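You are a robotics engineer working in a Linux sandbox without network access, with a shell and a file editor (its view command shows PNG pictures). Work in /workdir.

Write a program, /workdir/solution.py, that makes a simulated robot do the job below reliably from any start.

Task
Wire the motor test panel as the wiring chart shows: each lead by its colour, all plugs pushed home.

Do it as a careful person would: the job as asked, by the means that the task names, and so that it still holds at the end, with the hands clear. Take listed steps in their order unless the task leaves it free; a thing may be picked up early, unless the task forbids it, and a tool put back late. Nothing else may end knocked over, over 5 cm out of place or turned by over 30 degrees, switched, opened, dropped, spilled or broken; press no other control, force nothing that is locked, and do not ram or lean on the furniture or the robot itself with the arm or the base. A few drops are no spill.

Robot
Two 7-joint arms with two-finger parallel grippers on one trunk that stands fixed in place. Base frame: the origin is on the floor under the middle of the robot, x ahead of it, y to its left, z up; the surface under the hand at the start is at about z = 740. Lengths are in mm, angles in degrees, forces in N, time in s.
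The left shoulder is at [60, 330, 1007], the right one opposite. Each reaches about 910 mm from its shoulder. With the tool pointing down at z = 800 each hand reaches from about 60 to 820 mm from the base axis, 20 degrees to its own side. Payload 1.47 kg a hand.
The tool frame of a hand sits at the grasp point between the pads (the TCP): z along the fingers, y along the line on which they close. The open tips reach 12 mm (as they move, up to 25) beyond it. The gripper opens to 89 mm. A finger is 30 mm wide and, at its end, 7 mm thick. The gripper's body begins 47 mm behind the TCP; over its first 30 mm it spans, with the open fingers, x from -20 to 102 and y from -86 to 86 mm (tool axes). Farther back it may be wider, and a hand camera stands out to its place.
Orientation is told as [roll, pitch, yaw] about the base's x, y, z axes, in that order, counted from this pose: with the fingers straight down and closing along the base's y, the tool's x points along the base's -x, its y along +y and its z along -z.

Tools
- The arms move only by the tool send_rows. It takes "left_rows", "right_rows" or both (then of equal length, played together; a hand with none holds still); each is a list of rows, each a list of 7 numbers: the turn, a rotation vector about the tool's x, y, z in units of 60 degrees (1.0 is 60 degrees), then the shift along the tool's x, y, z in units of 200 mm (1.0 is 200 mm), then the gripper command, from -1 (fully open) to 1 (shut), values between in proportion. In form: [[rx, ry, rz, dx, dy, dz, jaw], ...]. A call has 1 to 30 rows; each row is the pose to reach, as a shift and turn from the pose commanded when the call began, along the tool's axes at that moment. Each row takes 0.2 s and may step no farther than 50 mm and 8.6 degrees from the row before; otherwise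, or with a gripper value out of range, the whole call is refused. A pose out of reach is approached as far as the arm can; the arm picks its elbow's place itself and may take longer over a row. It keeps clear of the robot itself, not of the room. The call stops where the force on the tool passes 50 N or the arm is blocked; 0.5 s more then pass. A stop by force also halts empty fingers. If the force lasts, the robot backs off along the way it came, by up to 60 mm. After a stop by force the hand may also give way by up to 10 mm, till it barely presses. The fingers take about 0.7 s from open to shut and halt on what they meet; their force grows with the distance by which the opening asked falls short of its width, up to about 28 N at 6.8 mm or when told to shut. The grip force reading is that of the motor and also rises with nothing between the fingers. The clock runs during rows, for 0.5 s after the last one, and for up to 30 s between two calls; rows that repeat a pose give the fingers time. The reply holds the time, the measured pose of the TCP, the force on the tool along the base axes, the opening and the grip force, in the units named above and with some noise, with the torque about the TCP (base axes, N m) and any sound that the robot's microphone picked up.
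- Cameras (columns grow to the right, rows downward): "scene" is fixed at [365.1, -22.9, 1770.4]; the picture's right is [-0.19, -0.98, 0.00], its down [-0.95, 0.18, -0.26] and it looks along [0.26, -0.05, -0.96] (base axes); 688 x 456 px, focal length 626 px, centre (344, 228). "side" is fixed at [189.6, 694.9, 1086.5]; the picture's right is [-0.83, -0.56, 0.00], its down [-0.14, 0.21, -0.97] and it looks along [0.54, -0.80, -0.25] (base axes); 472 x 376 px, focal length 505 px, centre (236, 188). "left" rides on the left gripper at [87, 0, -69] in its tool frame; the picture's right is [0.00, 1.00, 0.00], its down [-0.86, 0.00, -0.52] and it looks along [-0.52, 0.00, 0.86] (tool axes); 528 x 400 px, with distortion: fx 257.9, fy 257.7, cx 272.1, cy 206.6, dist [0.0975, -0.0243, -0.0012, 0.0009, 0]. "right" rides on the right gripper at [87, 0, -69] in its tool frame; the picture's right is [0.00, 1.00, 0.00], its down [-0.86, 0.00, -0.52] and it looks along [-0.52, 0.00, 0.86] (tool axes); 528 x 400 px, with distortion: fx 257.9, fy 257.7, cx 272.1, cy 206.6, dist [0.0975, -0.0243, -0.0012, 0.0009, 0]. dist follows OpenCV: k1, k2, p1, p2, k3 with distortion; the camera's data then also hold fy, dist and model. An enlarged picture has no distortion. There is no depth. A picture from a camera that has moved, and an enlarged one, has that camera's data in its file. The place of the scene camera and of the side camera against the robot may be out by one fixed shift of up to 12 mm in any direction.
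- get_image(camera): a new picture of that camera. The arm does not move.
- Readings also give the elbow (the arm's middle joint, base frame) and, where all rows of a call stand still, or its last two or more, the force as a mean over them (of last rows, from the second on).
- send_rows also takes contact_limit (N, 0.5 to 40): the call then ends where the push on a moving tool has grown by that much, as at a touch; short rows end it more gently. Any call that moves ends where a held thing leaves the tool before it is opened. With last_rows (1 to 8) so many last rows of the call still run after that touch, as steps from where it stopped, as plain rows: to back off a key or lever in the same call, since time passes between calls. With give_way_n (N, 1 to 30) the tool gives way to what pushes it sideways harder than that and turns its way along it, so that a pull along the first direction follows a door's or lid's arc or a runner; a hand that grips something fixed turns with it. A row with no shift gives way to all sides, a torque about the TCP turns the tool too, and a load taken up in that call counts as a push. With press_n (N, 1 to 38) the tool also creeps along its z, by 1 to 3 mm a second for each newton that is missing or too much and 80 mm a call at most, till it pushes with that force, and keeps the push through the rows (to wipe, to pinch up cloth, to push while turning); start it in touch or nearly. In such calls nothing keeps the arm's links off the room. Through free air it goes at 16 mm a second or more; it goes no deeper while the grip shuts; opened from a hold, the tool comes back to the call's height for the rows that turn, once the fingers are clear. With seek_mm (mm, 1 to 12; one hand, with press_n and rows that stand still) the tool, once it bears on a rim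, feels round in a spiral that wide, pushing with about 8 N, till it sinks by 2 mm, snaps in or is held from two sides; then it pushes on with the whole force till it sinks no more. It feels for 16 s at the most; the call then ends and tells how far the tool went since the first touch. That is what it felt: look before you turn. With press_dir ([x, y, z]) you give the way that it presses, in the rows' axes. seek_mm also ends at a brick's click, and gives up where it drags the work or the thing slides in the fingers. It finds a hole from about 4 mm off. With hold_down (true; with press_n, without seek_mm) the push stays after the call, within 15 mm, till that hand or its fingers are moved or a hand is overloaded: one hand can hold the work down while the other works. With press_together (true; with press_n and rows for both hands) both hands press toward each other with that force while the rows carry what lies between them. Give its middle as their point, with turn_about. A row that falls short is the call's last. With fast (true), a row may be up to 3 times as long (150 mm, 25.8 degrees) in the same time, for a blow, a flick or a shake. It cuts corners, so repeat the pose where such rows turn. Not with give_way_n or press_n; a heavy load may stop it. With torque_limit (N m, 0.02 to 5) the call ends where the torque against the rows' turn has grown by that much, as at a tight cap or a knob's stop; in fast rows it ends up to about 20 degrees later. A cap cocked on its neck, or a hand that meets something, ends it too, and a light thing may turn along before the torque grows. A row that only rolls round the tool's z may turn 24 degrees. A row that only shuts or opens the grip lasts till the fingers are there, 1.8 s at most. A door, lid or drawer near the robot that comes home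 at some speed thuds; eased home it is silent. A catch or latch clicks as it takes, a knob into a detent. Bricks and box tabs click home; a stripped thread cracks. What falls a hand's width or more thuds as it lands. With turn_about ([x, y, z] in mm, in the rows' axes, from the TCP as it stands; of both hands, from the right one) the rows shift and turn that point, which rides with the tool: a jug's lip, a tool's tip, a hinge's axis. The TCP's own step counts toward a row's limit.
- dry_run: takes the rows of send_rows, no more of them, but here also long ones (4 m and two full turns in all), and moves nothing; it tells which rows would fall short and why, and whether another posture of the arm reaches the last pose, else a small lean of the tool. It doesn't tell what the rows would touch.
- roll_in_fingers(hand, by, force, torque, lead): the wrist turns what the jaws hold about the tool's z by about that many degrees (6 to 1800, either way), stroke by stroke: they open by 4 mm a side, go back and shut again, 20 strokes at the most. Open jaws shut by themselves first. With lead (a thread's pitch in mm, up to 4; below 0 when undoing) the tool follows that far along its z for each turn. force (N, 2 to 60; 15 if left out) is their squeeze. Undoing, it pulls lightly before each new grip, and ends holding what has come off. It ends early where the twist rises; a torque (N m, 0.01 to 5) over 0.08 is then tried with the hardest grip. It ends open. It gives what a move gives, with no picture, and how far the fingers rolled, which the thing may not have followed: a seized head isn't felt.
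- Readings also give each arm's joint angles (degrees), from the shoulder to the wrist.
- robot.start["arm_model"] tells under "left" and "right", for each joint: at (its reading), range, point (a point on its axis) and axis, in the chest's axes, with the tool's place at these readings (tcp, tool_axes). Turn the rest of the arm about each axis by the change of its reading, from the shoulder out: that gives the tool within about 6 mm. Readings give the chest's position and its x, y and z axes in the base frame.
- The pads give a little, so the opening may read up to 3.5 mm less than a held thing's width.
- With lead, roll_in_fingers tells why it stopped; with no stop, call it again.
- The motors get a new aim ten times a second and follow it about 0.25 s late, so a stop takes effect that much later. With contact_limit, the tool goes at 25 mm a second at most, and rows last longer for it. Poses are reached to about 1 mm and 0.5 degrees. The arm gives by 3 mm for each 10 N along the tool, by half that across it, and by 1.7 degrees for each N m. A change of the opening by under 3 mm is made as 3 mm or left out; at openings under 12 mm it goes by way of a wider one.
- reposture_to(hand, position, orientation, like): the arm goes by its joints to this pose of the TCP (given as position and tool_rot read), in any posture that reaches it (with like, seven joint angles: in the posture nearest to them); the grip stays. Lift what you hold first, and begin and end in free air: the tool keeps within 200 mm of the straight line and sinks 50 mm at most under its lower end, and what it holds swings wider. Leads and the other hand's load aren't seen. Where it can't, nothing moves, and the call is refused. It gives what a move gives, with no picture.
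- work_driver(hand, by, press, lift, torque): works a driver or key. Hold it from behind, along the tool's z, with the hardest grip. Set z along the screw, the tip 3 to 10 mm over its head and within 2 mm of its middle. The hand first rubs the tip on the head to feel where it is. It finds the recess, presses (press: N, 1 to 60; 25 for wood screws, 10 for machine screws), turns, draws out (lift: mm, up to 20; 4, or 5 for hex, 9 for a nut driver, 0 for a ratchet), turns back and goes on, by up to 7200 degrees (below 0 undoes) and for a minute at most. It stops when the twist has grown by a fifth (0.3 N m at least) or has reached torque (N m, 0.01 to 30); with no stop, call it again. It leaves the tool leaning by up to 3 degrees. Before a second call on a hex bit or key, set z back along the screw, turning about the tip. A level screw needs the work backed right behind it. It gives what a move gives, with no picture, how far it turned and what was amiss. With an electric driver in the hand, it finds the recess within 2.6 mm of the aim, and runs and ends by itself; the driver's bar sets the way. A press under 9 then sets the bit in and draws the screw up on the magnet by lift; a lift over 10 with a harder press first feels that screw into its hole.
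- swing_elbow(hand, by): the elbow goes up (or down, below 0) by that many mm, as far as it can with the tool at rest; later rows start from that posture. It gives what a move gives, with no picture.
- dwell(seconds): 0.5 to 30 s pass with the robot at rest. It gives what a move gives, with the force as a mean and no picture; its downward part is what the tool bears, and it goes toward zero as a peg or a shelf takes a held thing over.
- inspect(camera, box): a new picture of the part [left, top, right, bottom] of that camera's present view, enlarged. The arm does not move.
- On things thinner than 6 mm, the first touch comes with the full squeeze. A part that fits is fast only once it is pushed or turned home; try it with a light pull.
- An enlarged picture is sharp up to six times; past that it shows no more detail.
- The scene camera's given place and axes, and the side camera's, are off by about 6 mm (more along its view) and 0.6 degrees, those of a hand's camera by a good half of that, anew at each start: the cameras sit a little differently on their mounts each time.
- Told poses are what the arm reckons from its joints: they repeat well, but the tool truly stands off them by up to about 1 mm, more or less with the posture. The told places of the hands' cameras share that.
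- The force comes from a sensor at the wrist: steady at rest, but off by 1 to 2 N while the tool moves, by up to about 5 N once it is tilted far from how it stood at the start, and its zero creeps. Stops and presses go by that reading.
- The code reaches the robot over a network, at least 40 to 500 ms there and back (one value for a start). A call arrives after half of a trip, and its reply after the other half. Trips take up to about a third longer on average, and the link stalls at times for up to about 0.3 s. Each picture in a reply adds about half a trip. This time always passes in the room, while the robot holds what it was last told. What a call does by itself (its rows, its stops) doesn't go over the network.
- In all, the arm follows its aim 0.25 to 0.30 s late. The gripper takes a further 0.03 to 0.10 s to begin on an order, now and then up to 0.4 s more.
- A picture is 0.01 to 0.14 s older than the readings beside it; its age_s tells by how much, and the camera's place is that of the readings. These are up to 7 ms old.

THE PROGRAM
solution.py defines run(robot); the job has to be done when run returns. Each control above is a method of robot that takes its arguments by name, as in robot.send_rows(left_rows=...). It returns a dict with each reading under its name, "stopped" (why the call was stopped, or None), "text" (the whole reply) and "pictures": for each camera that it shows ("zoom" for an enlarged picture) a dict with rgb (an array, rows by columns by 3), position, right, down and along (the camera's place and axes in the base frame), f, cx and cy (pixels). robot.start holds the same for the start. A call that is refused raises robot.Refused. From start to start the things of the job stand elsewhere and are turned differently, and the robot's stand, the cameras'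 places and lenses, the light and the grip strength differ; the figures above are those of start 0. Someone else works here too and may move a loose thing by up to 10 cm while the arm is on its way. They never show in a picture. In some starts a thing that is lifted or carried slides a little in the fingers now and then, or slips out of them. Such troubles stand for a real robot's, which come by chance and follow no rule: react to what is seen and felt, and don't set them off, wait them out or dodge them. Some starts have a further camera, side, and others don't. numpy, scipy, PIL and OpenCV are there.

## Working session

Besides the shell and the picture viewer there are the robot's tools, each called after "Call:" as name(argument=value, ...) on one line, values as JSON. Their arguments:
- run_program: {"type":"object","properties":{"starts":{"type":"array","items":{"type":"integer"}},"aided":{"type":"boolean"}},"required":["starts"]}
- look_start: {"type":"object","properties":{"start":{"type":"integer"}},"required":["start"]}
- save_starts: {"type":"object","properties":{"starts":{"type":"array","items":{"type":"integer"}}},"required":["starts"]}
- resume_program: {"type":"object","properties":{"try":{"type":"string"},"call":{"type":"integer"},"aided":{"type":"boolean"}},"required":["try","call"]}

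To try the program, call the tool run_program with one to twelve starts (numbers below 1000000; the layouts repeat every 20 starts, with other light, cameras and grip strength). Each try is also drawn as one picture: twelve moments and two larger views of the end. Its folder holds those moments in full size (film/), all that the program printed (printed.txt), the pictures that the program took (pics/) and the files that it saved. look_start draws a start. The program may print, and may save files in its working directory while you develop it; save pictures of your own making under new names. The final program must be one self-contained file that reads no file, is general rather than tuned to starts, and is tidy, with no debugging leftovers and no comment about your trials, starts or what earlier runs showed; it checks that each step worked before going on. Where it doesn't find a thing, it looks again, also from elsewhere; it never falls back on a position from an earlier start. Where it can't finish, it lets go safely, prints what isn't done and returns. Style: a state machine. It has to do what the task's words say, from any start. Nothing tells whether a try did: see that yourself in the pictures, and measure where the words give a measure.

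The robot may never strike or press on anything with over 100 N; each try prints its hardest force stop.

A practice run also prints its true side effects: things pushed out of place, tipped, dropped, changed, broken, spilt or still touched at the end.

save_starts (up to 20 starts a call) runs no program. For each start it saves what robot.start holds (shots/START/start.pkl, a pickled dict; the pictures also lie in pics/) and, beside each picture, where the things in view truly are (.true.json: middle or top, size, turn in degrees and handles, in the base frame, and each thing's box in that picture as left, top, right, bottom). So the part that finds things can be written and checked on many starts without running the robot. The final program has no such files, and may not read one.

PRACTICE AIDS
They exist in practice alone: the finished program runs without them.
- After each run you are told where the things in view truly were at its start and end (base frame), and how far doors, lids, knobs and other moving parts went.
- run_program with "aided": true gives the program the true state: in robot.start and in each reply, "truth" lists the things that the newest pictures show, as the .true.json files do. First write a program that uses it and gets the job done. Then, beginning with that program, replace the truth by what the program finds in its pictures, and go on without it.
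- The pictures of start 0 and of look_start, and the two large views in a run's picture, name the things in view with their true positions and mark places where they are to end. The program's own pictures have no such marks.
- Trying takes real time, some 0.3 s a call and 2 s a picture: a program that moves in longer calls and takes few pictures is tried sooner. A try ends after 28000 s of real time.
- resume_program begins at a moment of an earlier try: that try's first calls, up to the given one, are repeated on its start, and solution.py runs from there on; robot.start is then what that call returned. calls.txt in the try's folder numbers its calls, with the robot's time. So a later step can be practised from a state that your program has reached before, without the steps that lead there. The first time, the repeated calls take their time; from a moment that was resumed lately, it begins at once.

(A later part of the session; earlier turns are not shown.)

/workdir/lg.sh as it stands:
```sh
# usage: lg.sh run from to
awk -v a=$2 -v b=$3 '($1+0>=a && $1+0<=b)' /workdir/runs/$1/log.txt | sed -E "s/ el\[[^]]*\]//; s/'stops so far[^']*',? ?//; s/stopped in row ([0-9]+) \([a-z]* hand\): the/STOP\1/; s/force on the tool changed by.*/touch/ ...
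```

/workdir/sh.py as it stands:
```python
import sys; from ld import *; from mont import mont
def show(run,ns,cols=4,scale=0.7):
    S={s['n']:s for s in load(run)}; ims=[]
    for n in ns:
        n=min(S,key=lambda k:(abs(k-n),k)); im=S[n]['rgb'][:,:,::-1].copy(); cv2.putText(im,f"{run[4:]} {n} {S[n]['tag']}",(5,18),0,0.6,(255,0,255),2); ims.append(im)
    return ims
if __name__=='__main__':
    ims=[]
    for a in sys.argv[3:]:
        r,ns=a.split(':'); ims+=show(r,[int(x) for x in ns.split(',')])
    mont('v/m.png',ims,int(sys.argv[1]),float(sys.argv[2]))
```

Call:
run_program(starts=[1,2,3,5,6,8,9,10,11,12,13,14], aided=true)

```text
start 1: the program ran to its end; ended at 2320 s after 1346 calls; force stops 0; side effects: none; picture: runs/020_start1/film.png
truly, at the start (base frame, mm): red lead middle [462.0, -313.0, 743.0]; red plug middle [368.0, -245.0, 746.0], turned -114.0 degrees; red plug middle [353.0, -286.0, 746.0], turned -115.0 degrees; yellow lead middle [462.0, 75.0, 747.0]; yellow plug middle [398.0, 59.0, 746.0], turned -118.0 degrees; yellow plug middle [378.0, 21.0, 746.0], turned -118.0 degrees; blue lead middle [667.0, -254.0, 743.0]; blue plug middle [552.0, -257.0, 746.0], turned -78.0 degrees; blue plug middle [562.0, -299.0, 746.0], turned -77.0 degrees; green lead middle [539.0, -320.0, 744.0]; green plug middle [428.0, -345.0, 746.0], turned -65.0 degrees; green plug middle [447.0, -391.0, 746.0], turned -58.0 degrees; black lead middle [528.0, 115.0, 743.0]; black plug middle [429.0, 172.0, 746.0], turned -109.0 degrees; black plug middle [415.0, 131.0, 746.0], turned -109.0 degrees; red scrap tray middle [562.0, 405.0, 755.0], turned -90.0 degrees
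truly, at the end (base frame, mm): red lead middle [535.0, -49.0, 814.0]; red plug middle [490.0, -109.0, 796.0], turned -65.0 degrees; red plug middle [590.0, -101.0, 796.0], turned 40.0 degrees; yellow lead middle [541.0, -29.0, 828.0]; yellow plug middle [590.0, 35.0, 796.0], turned -113.0 degrees; yellow plug middle [490.0, -151.0, 796.0], turned 157.0 degrees; blue lead middle [568.0, -66.0, 823.0]; blue plug middle [590.0, -7.0, 796.0], turned -158.0 degrees; blue plug middle [590.0, -153.0, 796.0], turned 38.0 degrees; green lead middle [362.0, -222.0, 747.0]; green plug middle [387.0, -331.0, 746.0], turned -175.0 degrees; green plug middle [401.0, -322.0, 746.0], turned -163.0 degrees; black lead middle [516.0, -114.0, 825.0]; black plug middle [490.0, -51.0, 796.0], turned 162.0 degrees; black plug middle [590.0, -59.0, 796.0], turned -134.0 degrees; melted brown coupler middle [472.0, 430.0, 747.0], turned -90.0 degrees
Not done: the green lead is not plugged into METER OUT.
Not done: the green lead is not plugged into MOTOR IN.

start 2: the program ran to its end; ended at 1668 s after 815 calls; force stops 0; side effects: none; picture: runs/020_start2/film.png
truly, at the start (base frame, mm): red lead middle [560.0, -197.0, 743.0]; red plug middle [445.0, -201.0, 746.0], turned -77.0 degrees; red plug middle [455.0, -243.0, 746.0], turned -77.0 degrees; yellow lead middle [634.0, 257.0, 743.0]; yellow plug middle [522.0, 283.0, 746.0], turned -93.0 degrees; yellow plug middle [521.0, 240.0, 746.0], turned -93.0 degrees; blue lead middle [489.0, -98.0, 743.0]; blue plug middle [373.0, -85.0, 746.0], turned -67.0 degrees; blue plug middle [389.0, -125.0, 746.0], turned -67.0 degrees; green lead middle [684.0, -273.0, 743.0]; green plug middle [580.0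, -320.0, 746.0], turned -55.0 degrees; green plug middle [605.0, -355.0, 746.0], turned -55.0 degrees; black lead middle [556.0, 340.0, 743.0]; black plug middle [476.0, 422.0, 746.0], turned -125.0 degrees; black plug middle [451.0, 387.0, 746.0], turned -125.0 degrees
truly, at the end (base frame, mm): red lead middle [547.0, 103.0, 809.0]; red plug middle [490.0, 41.0, 796.0], turned -38.0 degrees; red plug middle [590.0, 49.0, 796.0], turned 38.0 degrees; yellow lead middle [556.0, 111.0, 844.0]; yellow plug middle [590.0, 185.0, 796.0], turned -98.0 degrees; yellow plug middle [490.0, -1.0, 796.0], turned -22.0 degrees; blue lead middle [560.0, 78.0, 822.0]; blue plug middle [590.0, 143.0, 796.0], turned 173.0 degrees; blue plug middle [590.0, -3.0, 796.0], turned 56.0 degrees; green lead middle [549.0, 20.0, 827.0]; green plug middle [490.0, 141.0, 796.0], turned 113.0 degrees; green plug middle [590.0, -45.0, 796.0], turned -24.0 degrees; black lead middle [532.0, 44.0, 816.0]; black plug middle [490.0, 99.0, 796.0], turned 163.0 degrees; black plug middle [590.0, 91.0, 796.0], turned -129.0 degrees; melted brown coupler middle [472.0, 580.0, 747.0], turned -90.0 degrees

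start 3: the program ran to its end; ended at 1955 s after 1094 calls; force stops 0; side effects: none; picture: runs/020_start3/film.png
truly, at the start (base frame, mm): red lead middle [499.0, -288.0, 743.0]; red plug middle [399.0, -233.0, 746.0], turned -108.0 degrees; red plug middle [386.0, -274.0, 746.0], turned -109.0 degrees; yellow lead middle [654.0, 213.0, 752.0]; yellow plug middle [578.0, 226.0, 746.0], turned -116.0 degrees; yellow plug middle [559.0, 187.0, 746.0], turned -116.0 degrees; blue lead middle [449.0, -113.0, 743.0]; blue plug middle [380.0, -34.0, 746.0], turned -85.0 degrees; blue plug middle [384.0, -77.0, 746.0], turned -85.0 degrees; green lead middle [636.0, -368.0, 743.0]; green plug middle [535.0, -306.0, 746.0], turned -113.0 degrees; green plug middle [524.0, -356.0, 746.0], turned -108.0 degrees; black lead middle [491.0, 359.0, 743.0]; black plug middle [381.0, 326.0, 746.0], turned -62.0 degrees; black plug middle [401.0, 288.0, 746.0], turned -62.0 degrees
truly, at the end (base frame, mm): red lead middle [562.0, 43.0, 814.0]; red plug middle [590.0, 0.0, 796.0], turned -22.0 degrees; red plug middle [490.0, -9.0, 796.0], turned 78.0 degrees; yellow lead middle [547.0, 69.0, 835.0]; yellow plug middle [590.0, 135.0, 796.0], turned -135.0 degrees; yellow plug middle [490.0, -51.0, 796.0], turned 86.0 degrees; blue lead middle [585.0, -1.0, 820.0]; blue plug middle [590.0, 93.0, 799.0], turned 86.0 degrees; blue plug middle [590.0, -53.0, 796.0], turned 38.0 degrees; green lead middle [575.0, 24.0, 846.0]; green plug middle [490.0, 91.0, 796.0], turned -70.0 degrees; green plug middle [590.0, -95.0, 796.0], turned 39.0 degrees; black lead middle [590.0, 42.0, 854.0]; black plug middle [490.0, 49.0, 796.0], turned -68.0 degrees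; black plug middle [590.0, 41.0, 796.0], turned -67.0 degrees; melted brown coupler middle [472.0, 530.0, 747.0], turned -90.0 degrees

start 5: the program ran to its end; ended at 1630 s after 882 calls; force stops 0; side effects: none; picture: runs/020_start5/film.png
truly, at the start (base frame, mm): red lead middle [681.0, -256.0, 743.0]; red plug middle [569.0, -225.0, 746.0], turned -86.0 degrees; red plug middle [572.0, -268.0, 746.0], turned -86.0 degrees; yellow lead middle [565.0, 260.0, 743.0]; yellow plug middle [452.0, 249.0, 746.0], turned -73.0 degrees; yellow plug middle [464.0, 207.0, 746.0], turned -73.0 degrees; blue lead middle [494.0, -168.0, 743.0]; blue plug middle [411.0, -88.0, 746.0], turned -115.0 degrees; blue plug middle [393.0, -127.0, 746.0], turned -115.0 degrees; green lead middle [684.0, -348.0, 743.0]; green plug middle [573.0, -322.0, 746.0], turned -93.0 degrees; green plug middle [571.0, -365.0, 746.0], turned -93.0 degrees; black lead middle [477.0, 238.0, 744.0]; black plug middle [369.0, 203.0, 746.0], turned -60.0 degrees; black plug middle [390.0, 166.0, 746.0], turned -60.0 degrees; wiring chart middle [785.0, -29.0, 873.0], turned -91.0 degrees
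truly, at the end (base frame, mm): red lead middle [504.0, -15.0, 816.0]; red plug middle [490.0, -9.0, 796.0], turned 97.0 degrees; red plug middle [590.0, -1.0, 796.0], turned -53.0 degrees; yellow lead middle [568.0, 53.0, 849.0]; yellow plug middle [590.0, 135.0, 796.0], turned -99.0 degrees; yellow plug middle [490.0, -51.0, 796.0], turned -22.0 degrees; blue lead middle [569.0, 40.0, 826.0]; blue plug middle [590.0, 93.0, 796.0], turned -159.0 degrees; blue plug middle [590.0, -53.0, 796.0], turned 57.0 degrees; green lead middle [579.0, 24.0, 846.0]; green plug middle [490.0, 91.0, 796.0], turned -81.0 degrees; green plug middle [590.0, -95.0, 796.0], turned 38.0 degrees; black lead middle [535.0, 81.0, 811.0]; black plug middle [490.0, 49.0, 796.0], turned -98.0 degrees; black plug middle [590.0, 41.0, 796.0], turned -176.0 degrees; melted brown coupler middle [472.0, 530.0, 747.0], turned -90.0 degrees

start 6: the program ran to its end; ended at 1726 s after 902 calls; force stops 4, the hardest at 86 N; side effects: none; picture: runs/020_start6/film.png
truly, at the start (base frame, mm): red lead middle [465.0, -245.0, 744.0]; red plug middle [351.0, -237.0, 746.0], turned -81.0 degrees; red plug middle [358.0, -280.0, 746.0], turned -81.0 degrees; yellow lead middle [488.0, 206.0, 743.0]; yellow plug middle [380.0, 173.0, 746.0], turned -66.0 degrees; yellow plug middle [397.0, 134.0, 746.0], turned -66.0 degrees; blue lead middle [461.0, -147.0, 743.0]; blue plug middle [387.0, -56.0, 746.0], turned -116.0 degrees; blue plug middle [368.0, -95.0, 746.0], turned -116.0 degrees; green lead middle [566.0, -228.0, 743.0]; green plug middle [457.0, -263.0, 746.0], turned -62.0 degrees; green plug middle [477.0, -301.0, 746.0], turned -62.0 degrees; black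 lead middle [663.0, 359.0, 743.0]; black plug middle [549.0, 373.0, 746.0], turned -86.0 degrees; black plug middle [552.0, 330.0, 746.0], turned -86.0 degrees; wiring chart middle [828.0, 81.0, 873.0], turned -86.0 degrees
truly, at the end (base frame, mm): red lead middle [505.0, -39.0, 803.0]; red plug middle [590.0, -1.0, 796.0], turned 158.0 degrees; red plug middle [490.0, -9.0, 796.0], turned 85.0 degrees; yellow lead middle [543.0, 42.0, 854.0]; yellow plug middle [490.0, -51.0, 796.0], turned -23.0 degrees; yellow plug middle [590.0, 135.0, 796.0], turned 58.0 degrees; blue lead middle [574.0, 50.0, 814.0]; blue plug middle [590.0, 93.0, 798.0], turned -154.0 degrees; blue plug middle [590.0, -53.0, 796.0], turned 55.0 degrees; green lead middle [551.0, -26.0, 829.0]; green plug middle [590.0, -95.0, 796.0], turned -25.0 degrees; green plug middle [490.0, 91.0, 796.0], turned 82.0 degrees; black lead middle [519.0, 34.0, 812.0]; black plug middle [590.0, 41.0, 796.0], turned 67.0 degrees; black plug middle [490.0, 49.0, 796.0], turned -157.0 degrees; melted brown coupler middle [472.0, 530.0, 747.0], turned -90.0 degrees

start 8: the program ran to its end; ended at 1578 s after 851 calls; force stops 0; side effects: none; picture: runs/020_start8/film.png
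truly, at the start (base frame, mm): red lead middle [474.0, -169.0, 744.0]; red plug middle [364.0, -133.0, 746.0], turned -75.0 degrees; red plug middle [374.0, -175.0, 746.0], turned -75.0 degrees; yellow lead middle [486.0, 85.0, 778.0]; yellow plug middle [395.0, 136.0, 746.0], turned -109.0 degrees; yellow plug middle [381.0, 95.0, 746.0], turned -109.0 degrees; blue lead middle [604.0, -160.0, 743.0]; blue plug middle [490.0, -146.0, 746.0], turned -87.0 degrees; blue plug middle [492.0, -189.0, 746.0], turned -86.0 degrees; green lead middle [557.0, -228.0, 743.0]; green plug middle [443.0, -240.0, 746.0], turned -73.0 degrees; green plug middle [456.0, -281.0, 746.0], turned -73.0 degrees; black lead middle [560.0, 248.0, 743.0]; black plug middle [447.0, 225.0, 746.0], turned -68.0 degrees; black plug middle [463.0, 186.0, 746.0], turned -68.0 degrees
truly, at the end (base frame, mm): red lead middle [545.0, 45.0, 814.0]; red plug middle [590.0, -1.0, 796.0], turned -5.0 degrees; red plug middle [490.0, -9.0, 796.0], turned 125.0 degrees; yellow lead middle [566.0, 42.0, 873.0]; yellow plug middle [490.0, -51.0, 796.0], turned -20.0 degrees; yellow plug middle [590.0, 135.0, 796.0], turned 123.0 degrees; blue lead middle [549.0, 20.0, 830.0]; blue plug middle [590.0, 93.0, 796.0], turned 159.0 degrees; blue plug middle [590.0, -53.0, 796.0], turned 53.0 degrees; green lead middle [570.0, 19.0, 872.0]; green plug middle [490.0, 91.0, 796.0], turned -97.0 degrees; green plug middle [590.0, -95.0, 796.0], turned 36.0 degrees; black lead middle [537.0, 0.0, 821.0]; black plug middle [590.0, 41.0, 796.0], turned 50.0 degrees; black plug middle [490.0, 49.0, 797.0], turned 161.0 degrees; melted brown coupler middle [472.0, 530.0, 747.0], turned -90.0 degrees

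start 9: the program ran to its end; ended at 1905 s after 1012 calls; force stops 0; side effects: none; picture: runs/020_start9/film.png
truly, at the start (base frame, mm): red lead middle [540.0, -189.0, 743.0]; red plug middle [442.0, -141.0, 746.0], turned -105.0 degrees; red plug middle [430.0, -182.0, 746.0], turned -105.0 degrees; yellow lead middle [515.0, 195.0, 743.0]; yellow plug middle [404.0, 214.0, 746.0], turned -93.0 degrees; yellow plug middle [402.0, 172.0, 746.0], turned -93.0 degrees; blue lead middle [722.0, -236.0, 743.0]; blue plug middle [624.0, -176.0, 746.0], turned -111.0 degrees; blue plug middle [609.0, -216.0, 746.0], turned -111.0 degrees; green lead middle [694.0, -350.0, 743.0]; green plug middle [581.0, -329.0, 746.0], turned -90.0 degrees; green plug middle [581.0, -372.0, 746.0], turned -90.0 degrees; black lead middle [601.0, 199.0, 743.0]; black plug middle [499.0, 241.0, 746.0], turned -109.0 degrees; black plug middle [485.0, 200.0, 746.0], turned -109.0 degrees; melted brown coupler middle [522.0, 530.0, 747.0], turned -90.0 degrees
truly, at the end (base frame, mm): red lead middle [621.0, -53.0, 811.0]; red plug middle [640.0, -1.0, 796.0], turned -128.0 degrees; red plug middle [540.0, -9.0, 796.0], turned -36.0 degrees; yellow lead middle [582.0, 59.0, 850.0]; yellow plug middle [540.0, -51.0, 796.0], turned -21.0 degrees; yellow plug middle [640.0, 135.0, 796.0], turned 69.0 degrees; blue lead middle [583.0, 19.0, 828.0]; blue plug middle [640.0, 93.0, 796.0], turned -160.0 degrees; blue plug middle [640.0, -53.0, 796.0], turned 59.0 degrees; green lead middle [602.0, -22.0, 829.0]; green plug middle [540.0, 91.0, 796.0], turned 98.0 degrees; green plug middle [640.0, -95.0, 796.0], turned 8.0 degrees; black lead middle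 [597.0, -14.0, 816.0]; black plug middle [640.0, 41.0, 796.0], turned 171.0 degrees; black plug middle [540.0, 49.0, 796.0], turned -38.0 degrees; melted brown coupler middle [522.0, 530.0, 747.0], turned -90.0 degrees

start 10: the program ran to its end; ended at 1753 s after 1032 calls; force stops 8, the hardest at 76 N; side effects: none; picture: runs/020_start10/film.png
truly, at the start (base frame, mm): red lead middle [498.0, -255.0, 743.0]; red plug middle [384.0, -249.0, 746.0], turned -82.0 degrees; red plug middle [390.0, -291.0, 746.0], turned -82.0 degrees; yellow lead middle [680.0, 247.0, 743.0]; yellow plug middle [568.0, 221.0, 746.0], turned -68.0 degrees; yellow plug middle [586.0, 183.0, 746.0], turned -65.0 degrees; blue lead middle [440.0, -112.0, 743.0]; blue plug middle [356.0, -47.0, 746.0], turned -75.0 degrees; blue plug middle [367.0, -89.0, 746.0], turned -75.0 degrees; green lead middle [684.0, -371.0, 743.0]; green plug middle [574.0, -340.0, 746.0], turned -95.0 degrees; green plug middle [571.0, -383.0, 746.0], turned -95.0 degrees; black lead middle [564.0, 258.0, 743.0]; black plug middle [449.0, 256.0, 746.0], turned -78.0 degrees; black plug middle [459.0, 214.0, 746.0], turned -78.0 degrees
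truly, at the end (base frame, mm): red lead middle [491.0, -4.0, 814.0]; red plug middle [590.0, -1.0, 796.0], turned 8.0 degrees; red plug middle [490.0, -9.0, 796.0], turned 82.0 degrees; yellow lead middle [533.0, 30.0, 850.0]; yellow plug middle [490.0, -50.0, 796.0], turned -114.0 degrees; yellow plug middle [590.0, 135.0, 797.0], turned 65.0 degrees; blue lead middle [574.0, 11.0, 824.0]; blue plug middle [590.0, 93.0, 796.0], turned 70.0 degrees; blue plug middle [590.0, -53.0, 796.0], turned 42.0 degrees; green lead middle [556.0, 0.0, 825.0]; green plug middle [490.0, 91.0, 796.0], turned -103.0 degrees; black lead middle [508.0, 10.0, 823.0]; black plug middle [490.0, 49.0, 796.0], turned 99.0 degrees; black plug middle [590.0, 41.0, 796.0], turned 172.0 degrees; melted brown coupler middle [472.0, 530.0, 747.0], turned -90.0 degrees

start 11: the program ran to its end; ended at 1983 s after 939 calls; force stops 0; side effects: none; picture: runs/020_start11/film.png
truly, at the start (base frame, mm): red lead middle [541.0, -146.0, 743.0]; red plug middle [432.0, -183.0, 746.0], turned -61.0 degrees; red plug middle [453.0, -220.0, 746.0], turned -61.0 degrees; yellow lead middle [511.0, 231.0, 743.0]; yellow plug middle [408.0, 234.0, 746.0], turned -100.0 degrees; yellow plug middle [401.0, 192.0, 746.0], turned -100.0 degrees; blue lead middle [730.0, -86.0, 771.0]; blue plug middle [653.0, -101.0, 746.0], turned -58.0 degrees; blue plug middle [676.0, -136.0, 746.0], turned -57.0 degrees; green lead middle [630.0, -375.0, 743.0]; green plug middle [524.0, -331.0, 746.0], turned -101.0 degrees; green plug middle [515.0, -373.0, 746.0], turned -101.0 degrees; black lead middle [617.0, 335.0, 743.0]; black plug middle [504.0, 351.0, 746.0], turned -87.0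 degrees; black plug middle [506.0, 308.0, 746.0], turned -87.0 degrees
truly, at the end (base frame, mm): red lead middle [585.0, 89.0, 823.0]; red plug middle [540.0, 41.0, 796.0], turned 80.0 degrees; red plug middle [640.0, 49.0, 796.0], turned 157.0 degrees; yellow lead middle [567.0, 93.0, 818.0]; yellow plug middle [640.0, 185.0, 796.0], turned -160.0 degrees; yellow plug middle [540.0, -1.0, 796.0], turned 84.0 degrees; blue lead middle [626.0, 60.0, 829.0]; blue plug middle [640.0, 143.0, 796.0], turned -115.0 degrees; blue plug middle [640.0, -3.0, 796.0], turned -10.0 degrees; green lead middle [560.0, 47.0, 837.0]; green plug middle [640.0, -45.0, 796.0], turned 11.0 degrees; green plug middle [540.0, 141.0, 796.0], turned 83.0 degrees; black lead middle [638.0, 68.0, 829.0]; black plug middle [640.0, 91.0, 796.0], turned -157.0 degrees; black plug middle [540.0, 99.0, 796.0], turned -68.0 degrees

start 12: the program ran to its end; ended at 1726 s after 966 calls; force stops 0; side effects: none; picture: runs/020_start12/film.png
truly, at the start (base frame, mm): red lead middle [463.0, -257.0, 743.0]; red plug middle [357.0, -302.0, 746.0], turned -56.0 degrees; red plug middle [381.0, -337.0, 746.0], turned -56.0 degrees; yellow lead middle [697.0, 151.0, 743.0]; yellow plug middle [603.0, 179.0, 746.0], turned -121.0 degrees; yellow plug middle [581.0, 142.0, 746.0], turned -121.0 degrees; blue lead middle [486.0, -208.0, 744.0]; blue plug middle [397.0, -135.0, 746.0], turned -116.0 degrees; blue plug middle [378.0, -174.0, 746.0], turned -116.0 degrees; green lead middle [680.0, -391.0, 743.0]; green plug middle [569.0, -418.0, 746.0], turned -65.0 degrees; green plug middle [587.0, -457.0, 746.0], turned -65.0 degrees; black lead middle [517.0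, 161.0, 743.0]; black plug middle [444.0, 152.0, 746.0], turned -118.0 degrees; black plug middle [417.0, 123.0, 746.0], turned -127.0 degrees
truly, at the end (base frame, mm): red lead middle [549.0, -37.0, 830.0]; red plug middle [490.0, -59.0, 796.0], turned 80.0 degrees; red plug middle [590.0, -51.0, 796.0], turned -45.0 degrees; yellow lead middle [552.0, 6.0, 820.0]; yellow plug middle [590.0, 85.0, 796.0], turned -173.0 degrees; yellow plug middle [490.0, -101.0, 796.0], turned 100.0 degrees; blue lead middle [553.0, -27.0, 832.0]; blue plug middle [590.0, -103.0, 796.0], turned 54.0 degrees; blue plug middle [590.0, 43.0, 796.0], turned 5.0 degrees; green lead middle [567.0, -29.0, 843.0]; green plug middle [490.0, 41.0, 796.0], turned -61.0 degrees; green plug middle [590.0, -145.0, 796.0], turned 39.0 degrees; black lead middle [502.0, -28.0, 805.0]; black plug middle [490.0, -1.0, 796.0], turned 98.0 degrees; black plug middle [590.0, -9.0, 796.0], turned 136.0 degrees; melted brown coupler middle [472.0, 480.0, 747.0], turned -90.0 degrees

start 13: the program ran to its end; ended at 1526 s after 868 calls; force stops 0; side effects: none; picture: runs/020_start13/film.png
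truly, at the start (base frame, mm): red lead middle [504.0, -247.0, 743.0]; red plug middle [388.0, -258.0, 746.0], turned -55.0 degrees; red plug middle [412.0, -293.0, 746.0], turned -55.0 degrees; yellow lead middle [610.0, 234.0, 743.0]; yellow plug middle [498.0, 258.0, 746.0], turned -91.0 degrees; yellow plug middle [497.0, 215.0, 746.0], turned -91.0 degrees; blue lead middle [641.0, -192.0, 745.0]; blue plug middle [550.0, -174.0, 746.0], turned -98.0 degrees; blue plug middle [544.0, -217.0, 746.0], turned -98.0 degrees; green lead middle [682.0, -423.0, 743.0]; green plug middle [573.0, -385.0, 746.0], turned -98.0 degrees; green plug middle [567.0, -428.0, 746.0], turned -98.0 degrees; black lead middle [704.0, 247.0, 744.0]; black plug middle [600.0, 274.0, 746.0], turned -90.0 degrees; black plug middle [585.0, 234.0, 746.0], turned -90.0 degrees; red scrap tray middle [562.0, 505.0, 755.0], turned -90.0 degrees
truly, at the end (base frame, mm): red lead middle [533.0, 42.0, 818.0]; red plug middle [590.0, -1.0, 796.0], turned 0.0 degrees; red plug middle [490.0, -9.0, 796.0], turned 76.0 degrees; yellow lead middle [554.0, 60.0, 822.0]; yellow plug middle [590.0, 135.0, 796.0], turned -98.0 degrees; yellow plug middle [490.0, -51.0, 796.0], turned -20.0 degrees; blue lead middle [544.0, 1.0, 824.0]; blue plug middle [590.0, -53.0, 796.0], turned 36.0 degrees; blue plug middle [590.0, 93.0, 796.0], turned -84.0 degrees; green lead middle [554.0, -8.0, 835.0]; green plug middle [590.0, -95.0, 796.0], turned 9.0 degrees; green plug middle [490.0, 91.0, 796.0], turned 3.0 degrees; black lead middle [514.0, -9.0, 823.0]; black plug middle [490.0, 49.0, 796.0], turned -160.0 degrees; black plug middle [590.0, 41.0, 796.0], turned -113.0 degrees; melted brown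 coupler middle [472.0, 530.0, 747.0], turned -90.0 degrees

start 14: the program ran to its end; ended at 1431 s after 811 calls; force stops 1, the hardest at 80 N; side effects: none; picture: runs/020_start14/film.png
truly, at the start (base frame, mm): red lead middle [539.0, -267.0, 747.0]; red plug middle [430.0, -243.0, 746.0], turned -95.0 degrees; red plug middle [426.0, -286.0, 746.0], turned -95.0 degrees; yellow lead middle [551.0, 175.0, 743.0]; yellow plug middle [437.0, 187.0, 746.0], turned -85.0 degrees; yellow plug middle [440.0, 144.0, 746.0], turned -85.0 degrees; blue lead middle [630.0, -296.0, 743.0]; blue plug middle [527.0, -244.0, 746.0], turned -107.0 degrees; blue plug middle [517.0, -284.0, 746.0], turned -102.0 degrees; green lead middle [611.0, -341.0, 745.0]; green plug middle [493.0, -370.0, 746.0], turned -69.0 degrees; green plug middle [524.0, -404.0, 746.0], turned -70.0 degrees; black lead middle [645.0, 283.0, 743.0]; black plug middle [531.0, 270.0, 746.0], turned -73.0 degrees; black plug middle [544.0, 229.0, 746.0], turned -73.0 degrees
truly, at the end (base frame, mm): red lead middle [564.0, -11.0, 817.0]; red plug middle [540.0, -59.0, 796.0], turned 79.0 degrees; red plug middle [640.0, -51.0, 796.0], turned 115.0 degrees; yellow lead middle [576.0, 8.0, 881.0]; yellow plug middle [540.0, -101.0, 796.0], turned -18.0 degrees; yellow plug middle [640.0, 85.0, 796.0], turned 61.0 degrees; blue lead middle [583.0, -30.0, 836.0]; blue plug middle [640.0, -103.0, 796.0], turned 39.0 degrees; blue plug middle [640.0, 43.0, 796.0], turned -69.0 degrees; green lead middle [567.0, -74.0, 833.0]; green plug middle [640.0, -145.0, 796.0], turned -141.0 degrees; green plug middle [540.0, 41.0, 796.0], turned 48.0 degrees; black lead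 middle [573.0, -59.0, 852.0]; black plug middle [640.0, -9.0, 796.0], turned 148.0 degrees; black plug middle [540.0, -1.0, 796.0], turned 160.0 degrees; melted brown coupler middle [522.0, 480.0, 747.0], turned -90.0 degrees
```

```bash
cd /workdir; python3 story.py 020_start1 020_start3 020_start6 020_start10 020_start14 | cut -c1-520
```

```text
===== 020_start1

#44 red: r a35 c4.1(2.0) [355, -287, 746] h155 SUPPLY OUT (245,-41, 170); p(3,0) p(-3,0) seat 1.0 OK -0.6 
#132 red: l a35 c0.3(0.0) [337, -28, 748] h-175 FUSE IN; p-11/-11 seat 0.0 OK -0.2 
#205 black: x l a35 c4.0(1.4) [432, 170, 746] h161 MOTOR OUT (264,216, 130); seat -0.2 OK -0.5 
#277 black: r a35 c1.2(0.0) [318, 87, 746] h94 SUPPLY IN; gap 12.6 seat 1.5 OK -0.8 
#349 blue: r a35 c7.2(4.4) [471, -244, 746] h139 METER IN (366,-421, -130); short 5.6 LET_GO#380 
#383 blue: r a45 c13.0(5.1) [473, -244, 746] h139 METER IN (366,-421, -130); p(3,0) p(-3,0) seat 1.2 OK -0.6 
#473 blue: l a35 c2.6(0.0) [378, -310, 754] h-123 LAMP OUT; p-13/-14 seat -0.5 OK -0.6 
#548 yellow: r a45 c4.8(3.0) [394, 56, 746] h159 LAMP IN (245,-27, -170); seat 1.2 OK -0.3 
#620 yellow: l a35 c1.4(0.0) [413, 0, 746] h-107 FUSE OUT; p(3,0) p(-3,0) p(5,0) p(-5,0) p(1,2) p(-1,-2) LET_GO#738 CHECK#740 (FUSE OUT False 15.5 0.10) (METER OUT False 15.5 0.06) (MOTOR IN False 14.5 0.06) 
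#768 yellow: x x x x x x x x x x x x x x x x x x r a90/29.5 c7.7(0.0) [502, -148, 801] h-73 ('LAY', 405,-80, -90) FUSE OUT; p-38/-39 gap 12.6 LET_GO#836 [withdraw snag [ 1.5  2.9 -0.6] [ -2.8  13.  -43.4]] [withdraw snag [ 1.9  4.2 -1.1] [ -3.   11.9 -38.2]] [withdraw snag [ 2.4  4.4 -1.3] [ -6.3  12.7 -32.9]] 
#854 yellow: r a35 c6.2(1.2) [508, -155, 800] h-60 FUSE OUT; p-27/-26 seat 0.3 OK -0.4 
#918 green: r a45 c6.2(3.2) [396, -316, 746] h-71 METER OUT (366,-463, -130); short 6.0 LET_GO#939 
#941 green: r a35 c7.8(5.1) [387, -333, 746] h-84 METER OUT (366,-463, -130); LET_GO#961 
#964 green: r a45 c11.0(3.9) [387, -333, 746] h-84 METER OUT (366,-463, -130); LET_GO#983 
#986 green: r a90/29.5 c13.3(3.7) [397, -317, 746] h-71 ('LAY', 466,-320, -45) METER OUT (416,-498, -120); LET_GO#1005 
#1008 green: r a55 c14.2(6.9) [386, -332, 746] h-84 MOTOR IN (266,-278, -130); LET_GO#1029 
#1032 green: r a55 c13.1(6.0) [397, -318, 746] h-70 MOTOR IN (316,-313, -120); LET_GO#1051 
#1054 green: r a90/29.5 c17.0(6.3) [387, -332, 746] h-84 ('LAY', 436,-290, -67) MOTOR IN (316,-313, -120); LET_GO#1074 
#1077 green: r a90/40 c15.4(3.1) [398, -318, 747] h-72 ('LAY', 466,-320, -45) METER OUT (416,-498, -120); LET_GO#1096 
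#1099 green: r a90/19 c18.2(6.3) [398, -318, 746] h-71 ('LAY', 436,-290, -67) MOTOR IN (266,-278, -130); LET_GO#1118 
#1121 green: r a90/40 c19.7(6.3) [387, -330, 746] h-84 ('LAY', 466,-350, -90) METER OUT (416,-498, -120); LET_GO#1140 
#1143 green: r a90/19 c20.7(6.6) [388, -330, 746] h-84 ('LAY', 436,-290, -67) MOTOR IN (266,-278, -130); LET_GO#1162 
#1165 green: r a90/50 c30.6(15.2) [399, -319, 746] h-71 ('LAY', 436,-290, -67) MOTOR IN (264,258, 130); LET_GO#1184 
#1187 green: r a90/8 c20.6(4.2) [400, -319, 746] h-72 ('LAY', 436,-290, -67) METER OUT (366,-463, -130); LET_GO#1205 
#1208 green: r a90/50 c20.3(4.8) [387, -330, 746] h-85 ('LAY', 436,-290, -67) MOTOR IN (266,-278, -130); LET_GO#1227 
#1230 green: r a90/8 c26.5(8.5) [387, -330, 747] h-84 ('LAY', 436,-290, -67) MOTOR IN (266,-278, -130); short 5.0 LET_GO#1251 
#1254 green: r a35 c30.4(7.6) [400, -319, 746] h-72 MOTOR IN (266,-278, -130); LET_GO#1274 
#1277 green: [no plan] 
#1288 green: [no plan] 
#1298 green: [no plan] 
#1308 green: [no plan] CHECK#1318 (METER OUT False 3.5 0.06) (MOTOR IN False 14.5 0.05) FINISH#1342 
FINAL green METER OUT[189.8, 127.1, 49.5] 
FINAL green MOTOR IN[89.1, 312.7, 49.5]
===== 020_start3

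#43 red: r a35 c4.2(1.8) [389, -274, 745] h161 FUSE IN (265,-277, -130); seat 0.9 OK -0.6 
#110 red: r a35 c1.9(0.0) [309, -150, 745] h-119 SUPPLY OUT; seat 0.4 OK -1. 
#181 black: l a55 c5.1(1.4) [384, 327, 745] h-152 MOTOR OUT (314,351, 120); seat -1.0 OK -0.4 
#249 black: l a35 c0.7(0.0) [447, 197, 748] h132 SUPPLY IN; p-11/-9 seat 1.0 OK -0.2 
#321 blue: r a55 c7.9(2.1) [386, -76, 745] h-175 METER IN (261,-173, -160); seat 0.3 OK 0.3 
#396 blue: l a55 c2.0(0.0) [418, -64, 746] h114 LAMP OUT; r a35 c3.0(0.0) [418, -64, 745] h114 LAMP OUT; seat 1.5 OK -2.8 
#485 yellow: l a55 c7.9(3.0) [581, 224, 745] h154 LAMP IN (245,195, 170); seat 1.1 OK -2.5 
#562 yellow: l a35 c2.2(0.0) [425, 154, 747] h156 FUSE OUT; p-8/-8 collar -7.5 collar -7.8 LET_GO#623 CHECK#626 (LAMP OUT True 2.5 0.55) (FUSE OUT False 0.0 0.08) (METER OUT False 14.5 0.09) (MOTOR IN False 5.0 0.08) RETAKE#654 seat 1.1 OK -2.8 
#682 yellow: x x x x x x x x x x x x x x x x x x l a90/29.5 c7.4(0.0) [490, -22, 797] h-111 ('LAY', 375,19, -112) FUSE OUT; p-18/-50 l a90/29.5 c7.2(0.0) [488, -28, 805] h-108 ('LAY', 375,19, -112) FUSE OUT; p-50/-52 gap 12.3 LAY#761 LET_GO#767 
#771 yellow: l a55 c1.3(0.0) [389, 11, 749] h166 FUSE OUT; p-15/-16 seat -0.1 OK -0.6 
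#839 green: r a35 c3.2(2.4) [504, -364, 745] h-97 METER OUT (245,-156, -170); seat 0.2 OK -0.7 
#907 green: l a45 c1.9(0.0) [356, -99, 749] h-149 MOTOR IN; p-15/-17 gap 12.3 seat 1.3 OK -0.4 CHECK#976 (LAMP OUT True 2.5 0.49) (LAMP IN True 2.5 0.48) RETAKE#1002 seat 1.2 OK -0.8 RETAKE#1030 [retake blocked [0.3 1.  3.5]] RETAKE#1039 seat 1.3 OK -3.8 CHECK#1064 (LAMP OUT True 3.0 0.54) FINISH#1090 
FINAL blue LAMP OUT[-0.0, -0.0, -3.8]
===== 020_start6

#43 red: r a35 c3.1(1.8) [361, -280, 746] h-171 FUSE IN (264,-277, -130); seat 0.6 OK -0.6 
#113 red: l a35 c2.2(0.0) [305, -146, 746] h-125 SUPPLY OUT; p0/-4 seat 0.5 OK 0.4 
#187 black: l a55 c6.0(1.1) [553, 329, 746] h-176 MOTOR OUT (428,393, 100); seat 1.2 OK -0.1 
#252 black: l a35 c0.2(0.0) [472, 224, 750] h99 SUPPLY IN; p-16/-16 seat -0.2 OK 1. 
#323 blue: r a35 c4.0(2.1) [371, -96, 746] h154 METER IN (285,-228, -150); [travel: shorter 25 4] [travel: shorter 25 2] seat 0.1 OK -0.8 
#395 blue: l a55 c2.8(0.0) [364, -138, 747] h-142 LAMP OUT; seat 0.9 OK -2.3 
#471 yellow: l a35 c3.6(1.8) [382, 173, 746] h-157 FUSE OUT (264,217, 130); seat -0.8 OK -0. 
#546 yellow: r a45 c0.6(0.0) [366, 157, 746] h144 LAMP IN; seat 0.4 OK -0.3 
#614 green: *615 stopped (right hand): the force on the tool pass* *616 stopped (right hand): the force on the tool pass* *617 stopped (right hand): the force on the tool pass* *618 stopped (right hand): the force on the tool pass* r a45 c5.7(1.9) [457, -261, 746] h-154 METER OUT (320,-320, -140); [travel: shorter 29 4] [travel: shorter 29 2] [travel: shorter 30 2] [travel: by joints 30] seat 0.4 OK -0.2 
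#696 green: r a45 c3.5(0.0) [495, -210, 748] h-149 MOTOR IN; p-8/-8 seat -0.1 OK -0.4 CHECK#768 (LAMP OUT True 3.0 0.53) RETAKE#794 seat 0.6 OK -2.3 CHECK#818 (LAMP OUT True 2.5 0.47) RETAKE#843 seat 0.8 OK -2.3 CHECK#872 (LAMP OUT True 3.0 0.52) FINISH#898 
FINAL blue LAMP OUT[-1.0, -0.1, -2.3]
===== 020_start10

#43 red: r a35 c3.4(1.7) [392, -291, 746] h-172 FUSE IN (264,-276, -130); seat 0.1 OK -1.2 
#115 red: r a35 c1.6(0.0) [316, -159, 747] h-126 SUPPLY OUT; p-6/-5 seat 0.7 OK -0.7 
#189 black: x x x x x l a35 c5.5(2.4) [462, 214, 746] h-168 SUPPLY IN (322,266, 140); seat 1.0 OK -1. 
#269 black: r a45 c0.6(0.0) [399, 146, 746] h124 MOTOR OUT; seat 1.2 OK -0.9 
#339 blue: r a45 c5.6(2.0) [370, -88, 746] h-165 METER IN (260,-172, -160); p(3,0) p(-3,0) seat 1.2 OK -0.5 
#426 blue: r a35 c1.7(0.0) [359, -65, 746] h127 LAMP OUT; seat -0.7 OK -0.7 
#502 yellow: l a55 c6.9(2.7) [571, 222, 746] h-158 FUSE OUT (315,252, 120); mono p(3,0) p(-3,0) seat -0.2 OK -0.8 
#594 yellow: r a45 c0.7(0.0) [411, 197, 746] h129 LAMP IN; seat -0.1 [withdraw snag [ 0.3 -0.6 -4. ] [ 1.  -0.8 -3.2]] [withdraw snag [ 0.5 -0.4 -4.6] [ 0.8 -0.9 -1.9]] OK -0.5 
#674 green: *675 stopped (right hand): the force on the tool pass* *676 stopped (right hand): the force on the tool pass* *677 stopped (right hand): the force on the tool pass* *678 stopped (right hand): the force on the tool pass* *679 stopped (right hand): the force on the tool pass* *681 stopped (right hand): the force on the tool pass* *682 stopped (right hand): the force on the tool pass* *684 heard: pop, thud* *684 stopped (right hand): the force on the tool pass* r a55 c6.5(2.6) [573, -383, 746] h175 METER O
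#785 green: r a35 c1.7(0.0) [414, -113, 749] h-179 MOTOR IN; p-14/-13 gap 12.4 seat 0.7 OK -0.5 
#853 yellow: x x x x x x x x x x x x r a90/19 c8.4(0.0) [533, -95, 771] h-73 ('LAY', 374,-9, -90) FUSE OUT; p-31/-32 LAY#914 LET_GO#920 
#924 yellow: l a35 c1.2(0.0) [394, -6, 746] h-103 FUSE OUT; gap 12.4 seat 0.8 OK -0.6 CHECK#1001 FINISH#1028 
FINAL green METER OUT[99.6, -186.4, -0.5]
===== 020_start14

#41 red: r a35 c4.0(2.1) [432, -243, 746] h175 FUSE IN (314,-325, -130); seat 0.5 OK 0.6 
#106 red: r a35 c1.7(0.0) [324, -233, 746] h-130 SUPPLY OUT; seat -0.7 OK 0.1 
#177 black: l a90/29.5 c9.1(2.5) [547, 231, 746] h-163 ('LAY', 425,90, -158) SUPPLY IN (311,112, 160); LAY#199 LET_GO#206 
#210 black: l a35 c4.5(2.8) [445, 103, 746] h-163 MOTOR OUT (315,268, 130); seat 0.3 OK -1.3 
#278 black: l a35 c1.4(0.0) [323, 170, 746] h119 SUPPLY IN; seat 0.9 OK -0.9 
#348 blue: r a45 c5.1(2.4) [530, -244, 746] h162 METER IN (310,-221, -160); seat 0.2 OK 0.4 
#424 blue: r a45 c1.9(0.0) [366, -137, 746] h-165 LAMP OUT; seat 1.2 OK -0.3 
#494 yellow: l a45 c2.7(1.3) [436, 188, 746] h-176 FUSE OUT (315,168, 130); seat 0.2 OK -0.2 
#570 yellow: *571 stopped (left hand): the force on the tool passe* r a55 c1.2(0.0) [426, 92, 746] h151 LAMP IN; seat -0.9 OK -0.5 
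#642 green: r a45 c5.8(3.6) [489, -379, 746] h-61 MOTOR IN (314,-225, -130); seat 0.5 OK 0. 
#712 green: r a35 c1.2(0.0) [399, -167, 746] h-127 METER OUT; seat 0.9 OK -0.2 CHECK#783 FINISH#807
```

```bash
cd /workdir && sh lg.sh 020_start6 609 622 330; echo; sh lg.sh 020_start10 664 688 330; echo; sh lg.sh 020_start14 566 575 330
```

```text
609 t=1203.2 send r [581.7, 138.2, 842.4] [0.7, -45.6, -30.0] F[3.1 7.2 9. ] g6.8 q[ 70 54 -26 72 -30 56 -78] 
610 t=1204.7 send r [581.8, 138.3, 842.5] [0.3, -45.4, -29.8] F[2. 6.7 4.9] g6.8 q[ 70 54 -26 71 -30 56 -78] 
611 t=1206.0 send r [581.9, 138.3, 842.5] [0.0, -45.4, -29.6] F[2.4 6.4 1.7] g6.8 q[ 70 55 -25 71 -30 56 -79] 
612 t=1207.9 send r [582.0, 138.4, 842.5] [0.0, -45.3, -29.7] F[-0.4 3.7 0.4] g22.8 q[ 70 55 -25 71 -30 56 -79] 
613 t=1212.1 send r [581.1, 136.8, 914.7] [-0.6, -45.5, -29.2] F[-0.5 3.5 -1.5] g22.8 q[ 70 49 -25 69 -30 63 -84] {cl: 4} 
614 get_image 'scene'} [RELEASE]
615 t=1214.2 repo r [594.0, -1.6, 923.8] [12.0, -18.2, -64.4] F[0.2 1.7 1.1] g22.8 q[ 52 28 -18 93 -15 53 -73] like_err 18 ['stopped (right hand): the force on the tool passed its limit at 61 N (the readings are from after the stop); t']
616 t=1215.8 repo r [566.3, -60.3, 932.5] [12.4, 3.1, -84.0] F[-0.8 14.9 -7.2] g21.6 q[ 38 13 -10 110 0 44 -67] like_err 14 ['stopped (right hand): the force on the tool passed its limit at 62 N (the readings are from after the stop); t']
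617 t=1217.3 repo r [551.9, -66.8, 936.3] [11.9, 9.8, -91.0] F[ 2.3 16. -6.7] g21.1 q[ 36 9 -9 117 7 40 -65] like_err 38 ['stopped (right hand): the force on the tool passed its limit at 58 N (the readings are from after the stop); t']
618 t=1218.6 repo r [525.5, -73.9, 947.2] [9.6, 12.1, -93.5] F[ 2.8 19.8 -12.2] g21.1 q[ 36 3 -9 121 9 42 -64] like_err 51 ['stopped (right hand): the force on the tool passed its limit at 86 N (the readings are from after the stop); t']
619 t=1220.6 repo r [299.9, -356.1, 1097.4] [0.1, 0.4, -134.8] F[0. 0.2 1.3] g21.1 q[ -1 -46 -3 133 -2 93 -49] like_err 1 []
620 t=1223.3 repo l [501.2, 98.9, 1098.2] [-5.7, 9.8, 108.0] F[ 0.4 0.3 -0.3] g88.8 q[ 23 -5 3 104 4 70 -46] like_err 1 []
621 t=1225.1 repo l [500.9, -247.4, 981.1] [-0.1, 30.5, 89.9] F[ 0. 0.2 -0.6] g88.8 q[ 36 36 17 75 13 47 -49] like_err 1 []
622 inspect 'left', 'box': [0, 0, 285, 216]} [FIND]

664 t=1182.9 send r [583.2, 135.2, 911.5] [-0.5, -44.9, -29.6] F[ 0.3 -0.6 -4. ] g23.2 q[ 71 50 -28 69 -27 62 -85] {cl: 4} ['STOP17 touch
665 get_image 'scene'} [RELEASE]
666 get_image 'right'} [RELEASE]
667 get_image 'side'} [RELEASE]
668 t=1185.3 send r [583.0, 135.1, 912.8] [-0.5, -44.9, -29.6] F[ 0.5 -0.4 -4.6] g23.2 q[ 71 50 -28 69 -27 62 -85] {cl: 4} ['STOP3 touch
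669 get_image 'scene'} [RELEASE]
670 get_image 'right'} [RELEASE]
671 get_image 'side'} [RELEASE]
672 t=1187.5 send r [583.6, 147.3, 911.1] [-0.5, -44.8, -29.6] F[-0.6 -2.1 -2.5] g23.2 q[ 70 52 -27 64 -26 64 -86] {cl: 4} ['STOP5 touch
673 t=1189.2 send r [582.0, 136.3, 915.7] [-0.5, -44.9, -29.6] F[ 0.3 -0.5 -4.7] g22.8 q[ 71 50 -28 68 -27 62 -85] {cl: 4} 
674 get_image 'scene'} [RELEASE]
675 t=1190.9 repo r [611.2, -15.9, 921.0] [15.2, -20.7, -76.6] F[-11.4 2.3 -16.1] g25.6 q[ 65 35 -36 88 -6 55 -68] like_err 30 ['stopped (right hand): the force on the tool passed its limit at 76 N (the readings are from after the stop); t']
676 t=1192.2 repo r [607.9, -54.2, 907.6] [17.5, -6.7, -95.7] F[ -8.4 16.9 -17.5] g28.4 q[ 54 26 -26 99 -6 47 -50] like_err 20 ['stopped (right hand): the force on the tool passed its limit at 62 N (the readings are from after the stop); t']
677 t=1193.6 repo r [596.3, -57.2, 903.9] [17.9, 0.4, -106.3] F[-2.8 8.9 -5.6] g26.4 q[ 50 22 -21 106 -8 42 -38] like_err 41 ['stopped (right hand): the force on the tool passed its limit at 62 N (the readings are from after the stop); t']
678 t=1194.9 repo r [571.2, -63.1, 915.2] [14.8, 0.9, -108.1] F[ -0.3 15.4 -13.3] g29.2 q[ 49 17 -20 109 -7 45 -37] like_err 29 ['stopped (right hand): the force on the tool passed its limit at 68 N (the readings are from after the stop); t']
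679 t=1196.0 repo r [556.2, -63.4, 916.5] [13.8, 1.4, -109.0] F[ 2.4 13.8 -10.7] g28.8 q[ 49 15 -19 111 -7 45 -35] like_err 29 ['stopped (right hand): the force on the tool passed its limit at 62 N (the readings are from after the stop); t']
680 t=1197.3 send r [553.1, -57.7, 916.9] [13.5, 1.1, -108.6] F[ 0.8 7.1 -6.6] g23.6 q[ 49 15 -19 111 -7 46 -35] {cl: 6} ['STOP1 touch
681 t=1198.5 repo r [539.1, -61.0, 917.0] [12.0, 1.2, -110.0] F[ 3. 11.9 -10.9] g23.6 q[ 49 13 -18 113 -6 47 -34] like_err 28 ['stopped (right hand): the force on the tool passed its limit at 63 N (the readings are from after the stop); t']
682 t=1199.5 repo r [529.7, -61.8, 917.2] [11.4, 1.3, -110.6] F[ 4.5 14.9 -11.3] g23.2 q[ 49 11 -17 114 -7 47 -33] like_err 28 ['stopped (right hand): the force on the tool passed its limit at 62 N (the readings are from after the stop); t']
683 t=1200.8 send r [528.1, -57.4, 917.8] [11.5, 1.1, -110.4] F[ 2.7 7.3 -6.4] g23.2 q[ 49 12 -17 114 -7 47 -32] {cl: 6} ['STOP1 touch
684 t=1202.0 repo r [520.6, -73.7, 928.2] [10.1, 1.4, -111.8] F[ 1.1 -1.3 0.7] g22.8 q[ 48 9 -17 116 -6 49 -33] like_err 54 ['heard: pop, thud', 'stopped (right hand): the force on the tool passed its limit at 65 N (the readings are from after the stop); t']
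685 t=1203.9 repo r [300.1, -356.3, 1097.3] [0.2, 0.3, -135.1] F[-0.2 -0.3 0.3] g22.8 q[ -2 -46 -3 133 -2 93 -48] like_err 1 []
686 t=1206.1 repo r [575.3, -329.8, 980.3] [0.0, 31.1, -149.9] F[ 0. -0.7 0.1] g22.8 q[ 4 -7 -8 132 31 32 -57] like_err 1 []
687 t=1207.6 send r [575.4, -329.3, 980.4] [0.1, 31.2, -149.9] F[-0.1 -0.5 0.2] g88.8 q[ 4 -7 -8 132 31 32 -57] []
688 inspect 'right', 'box': [0, 0, 285, 216]} [FIND]

566 t=1020.3 send l [533.6, -105.5, 842.5] [-0.6, -45.1, 45.2] F[ 0.5 -1.4 4.4] g6.8 q[ 63 50 -10 73 -39 72 -62] 
567 t=1021.6 send l [533.7, -105.6, 842.5] [-0.2, -45.1, 45.1] F[-0.4 -0.1 4.1] g6.8 q[ 63 50 -10 73 -39 72 -62] 
568 t=1022.8 send l [533.7, -103.6, 840.5] [0.0, -45.1, 45.0] F[-1.6 1.4 1.9] g22.7 q[ 63 50 -10 73 -39 72 -62] 
569 t=1026.9 send l [533.3, -104.0, 915.8] [0.0, -45.1, 45.0] F[-1.8 1.9 1.1] g22.7 q[ 63 44 -9 70 -38 79 -67] {cl: 4} 
570 get_image 'scene'} [RELEASE]
571 t=1028.9 repo l [460.1, 80.5, 955.4] [5.1, 6.0, 54.5] F[-4. -1.3 -1. ] g32.0 q[ 54 6 -26 111 9 69 -101] like_err 18 ['stopped (left hand): the force on the tool passed its limit at 80 N (the readings are from after the stop); th']
572 t=1030.2 repo l [405.2, 117.8, 980.5] [-0.2, 30.8, 59.7] F[ 0.2 1.6 -1.7] g32.0 q[ 48 -10 -30 127 27 70 -113] like_err 3 []
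573 t=1031.6 send l [405.3, 118.0, 980.5] [-0.2, 30.8, 59.7] F[ 0.1 1.3 -1.6] g88.6 q[ 48 -10 -30 127 27 70 -113] []
574 inspect 'left', 'box': [0, 0, 285, 216]} [FIND]
575 inspect 'left', 'box': [243, 0, 528, 216]} [FIND]
```

```bash
cd /workdir && python3 sh.py 3 1.0 020_start10:666,667,670,674 020_start6:614 020_start14:570; python3 - <<'E'
from PIL import Image
print(Image.open('/workdir/v/m.png').size)
E
```

```text
(2064, 912)
```

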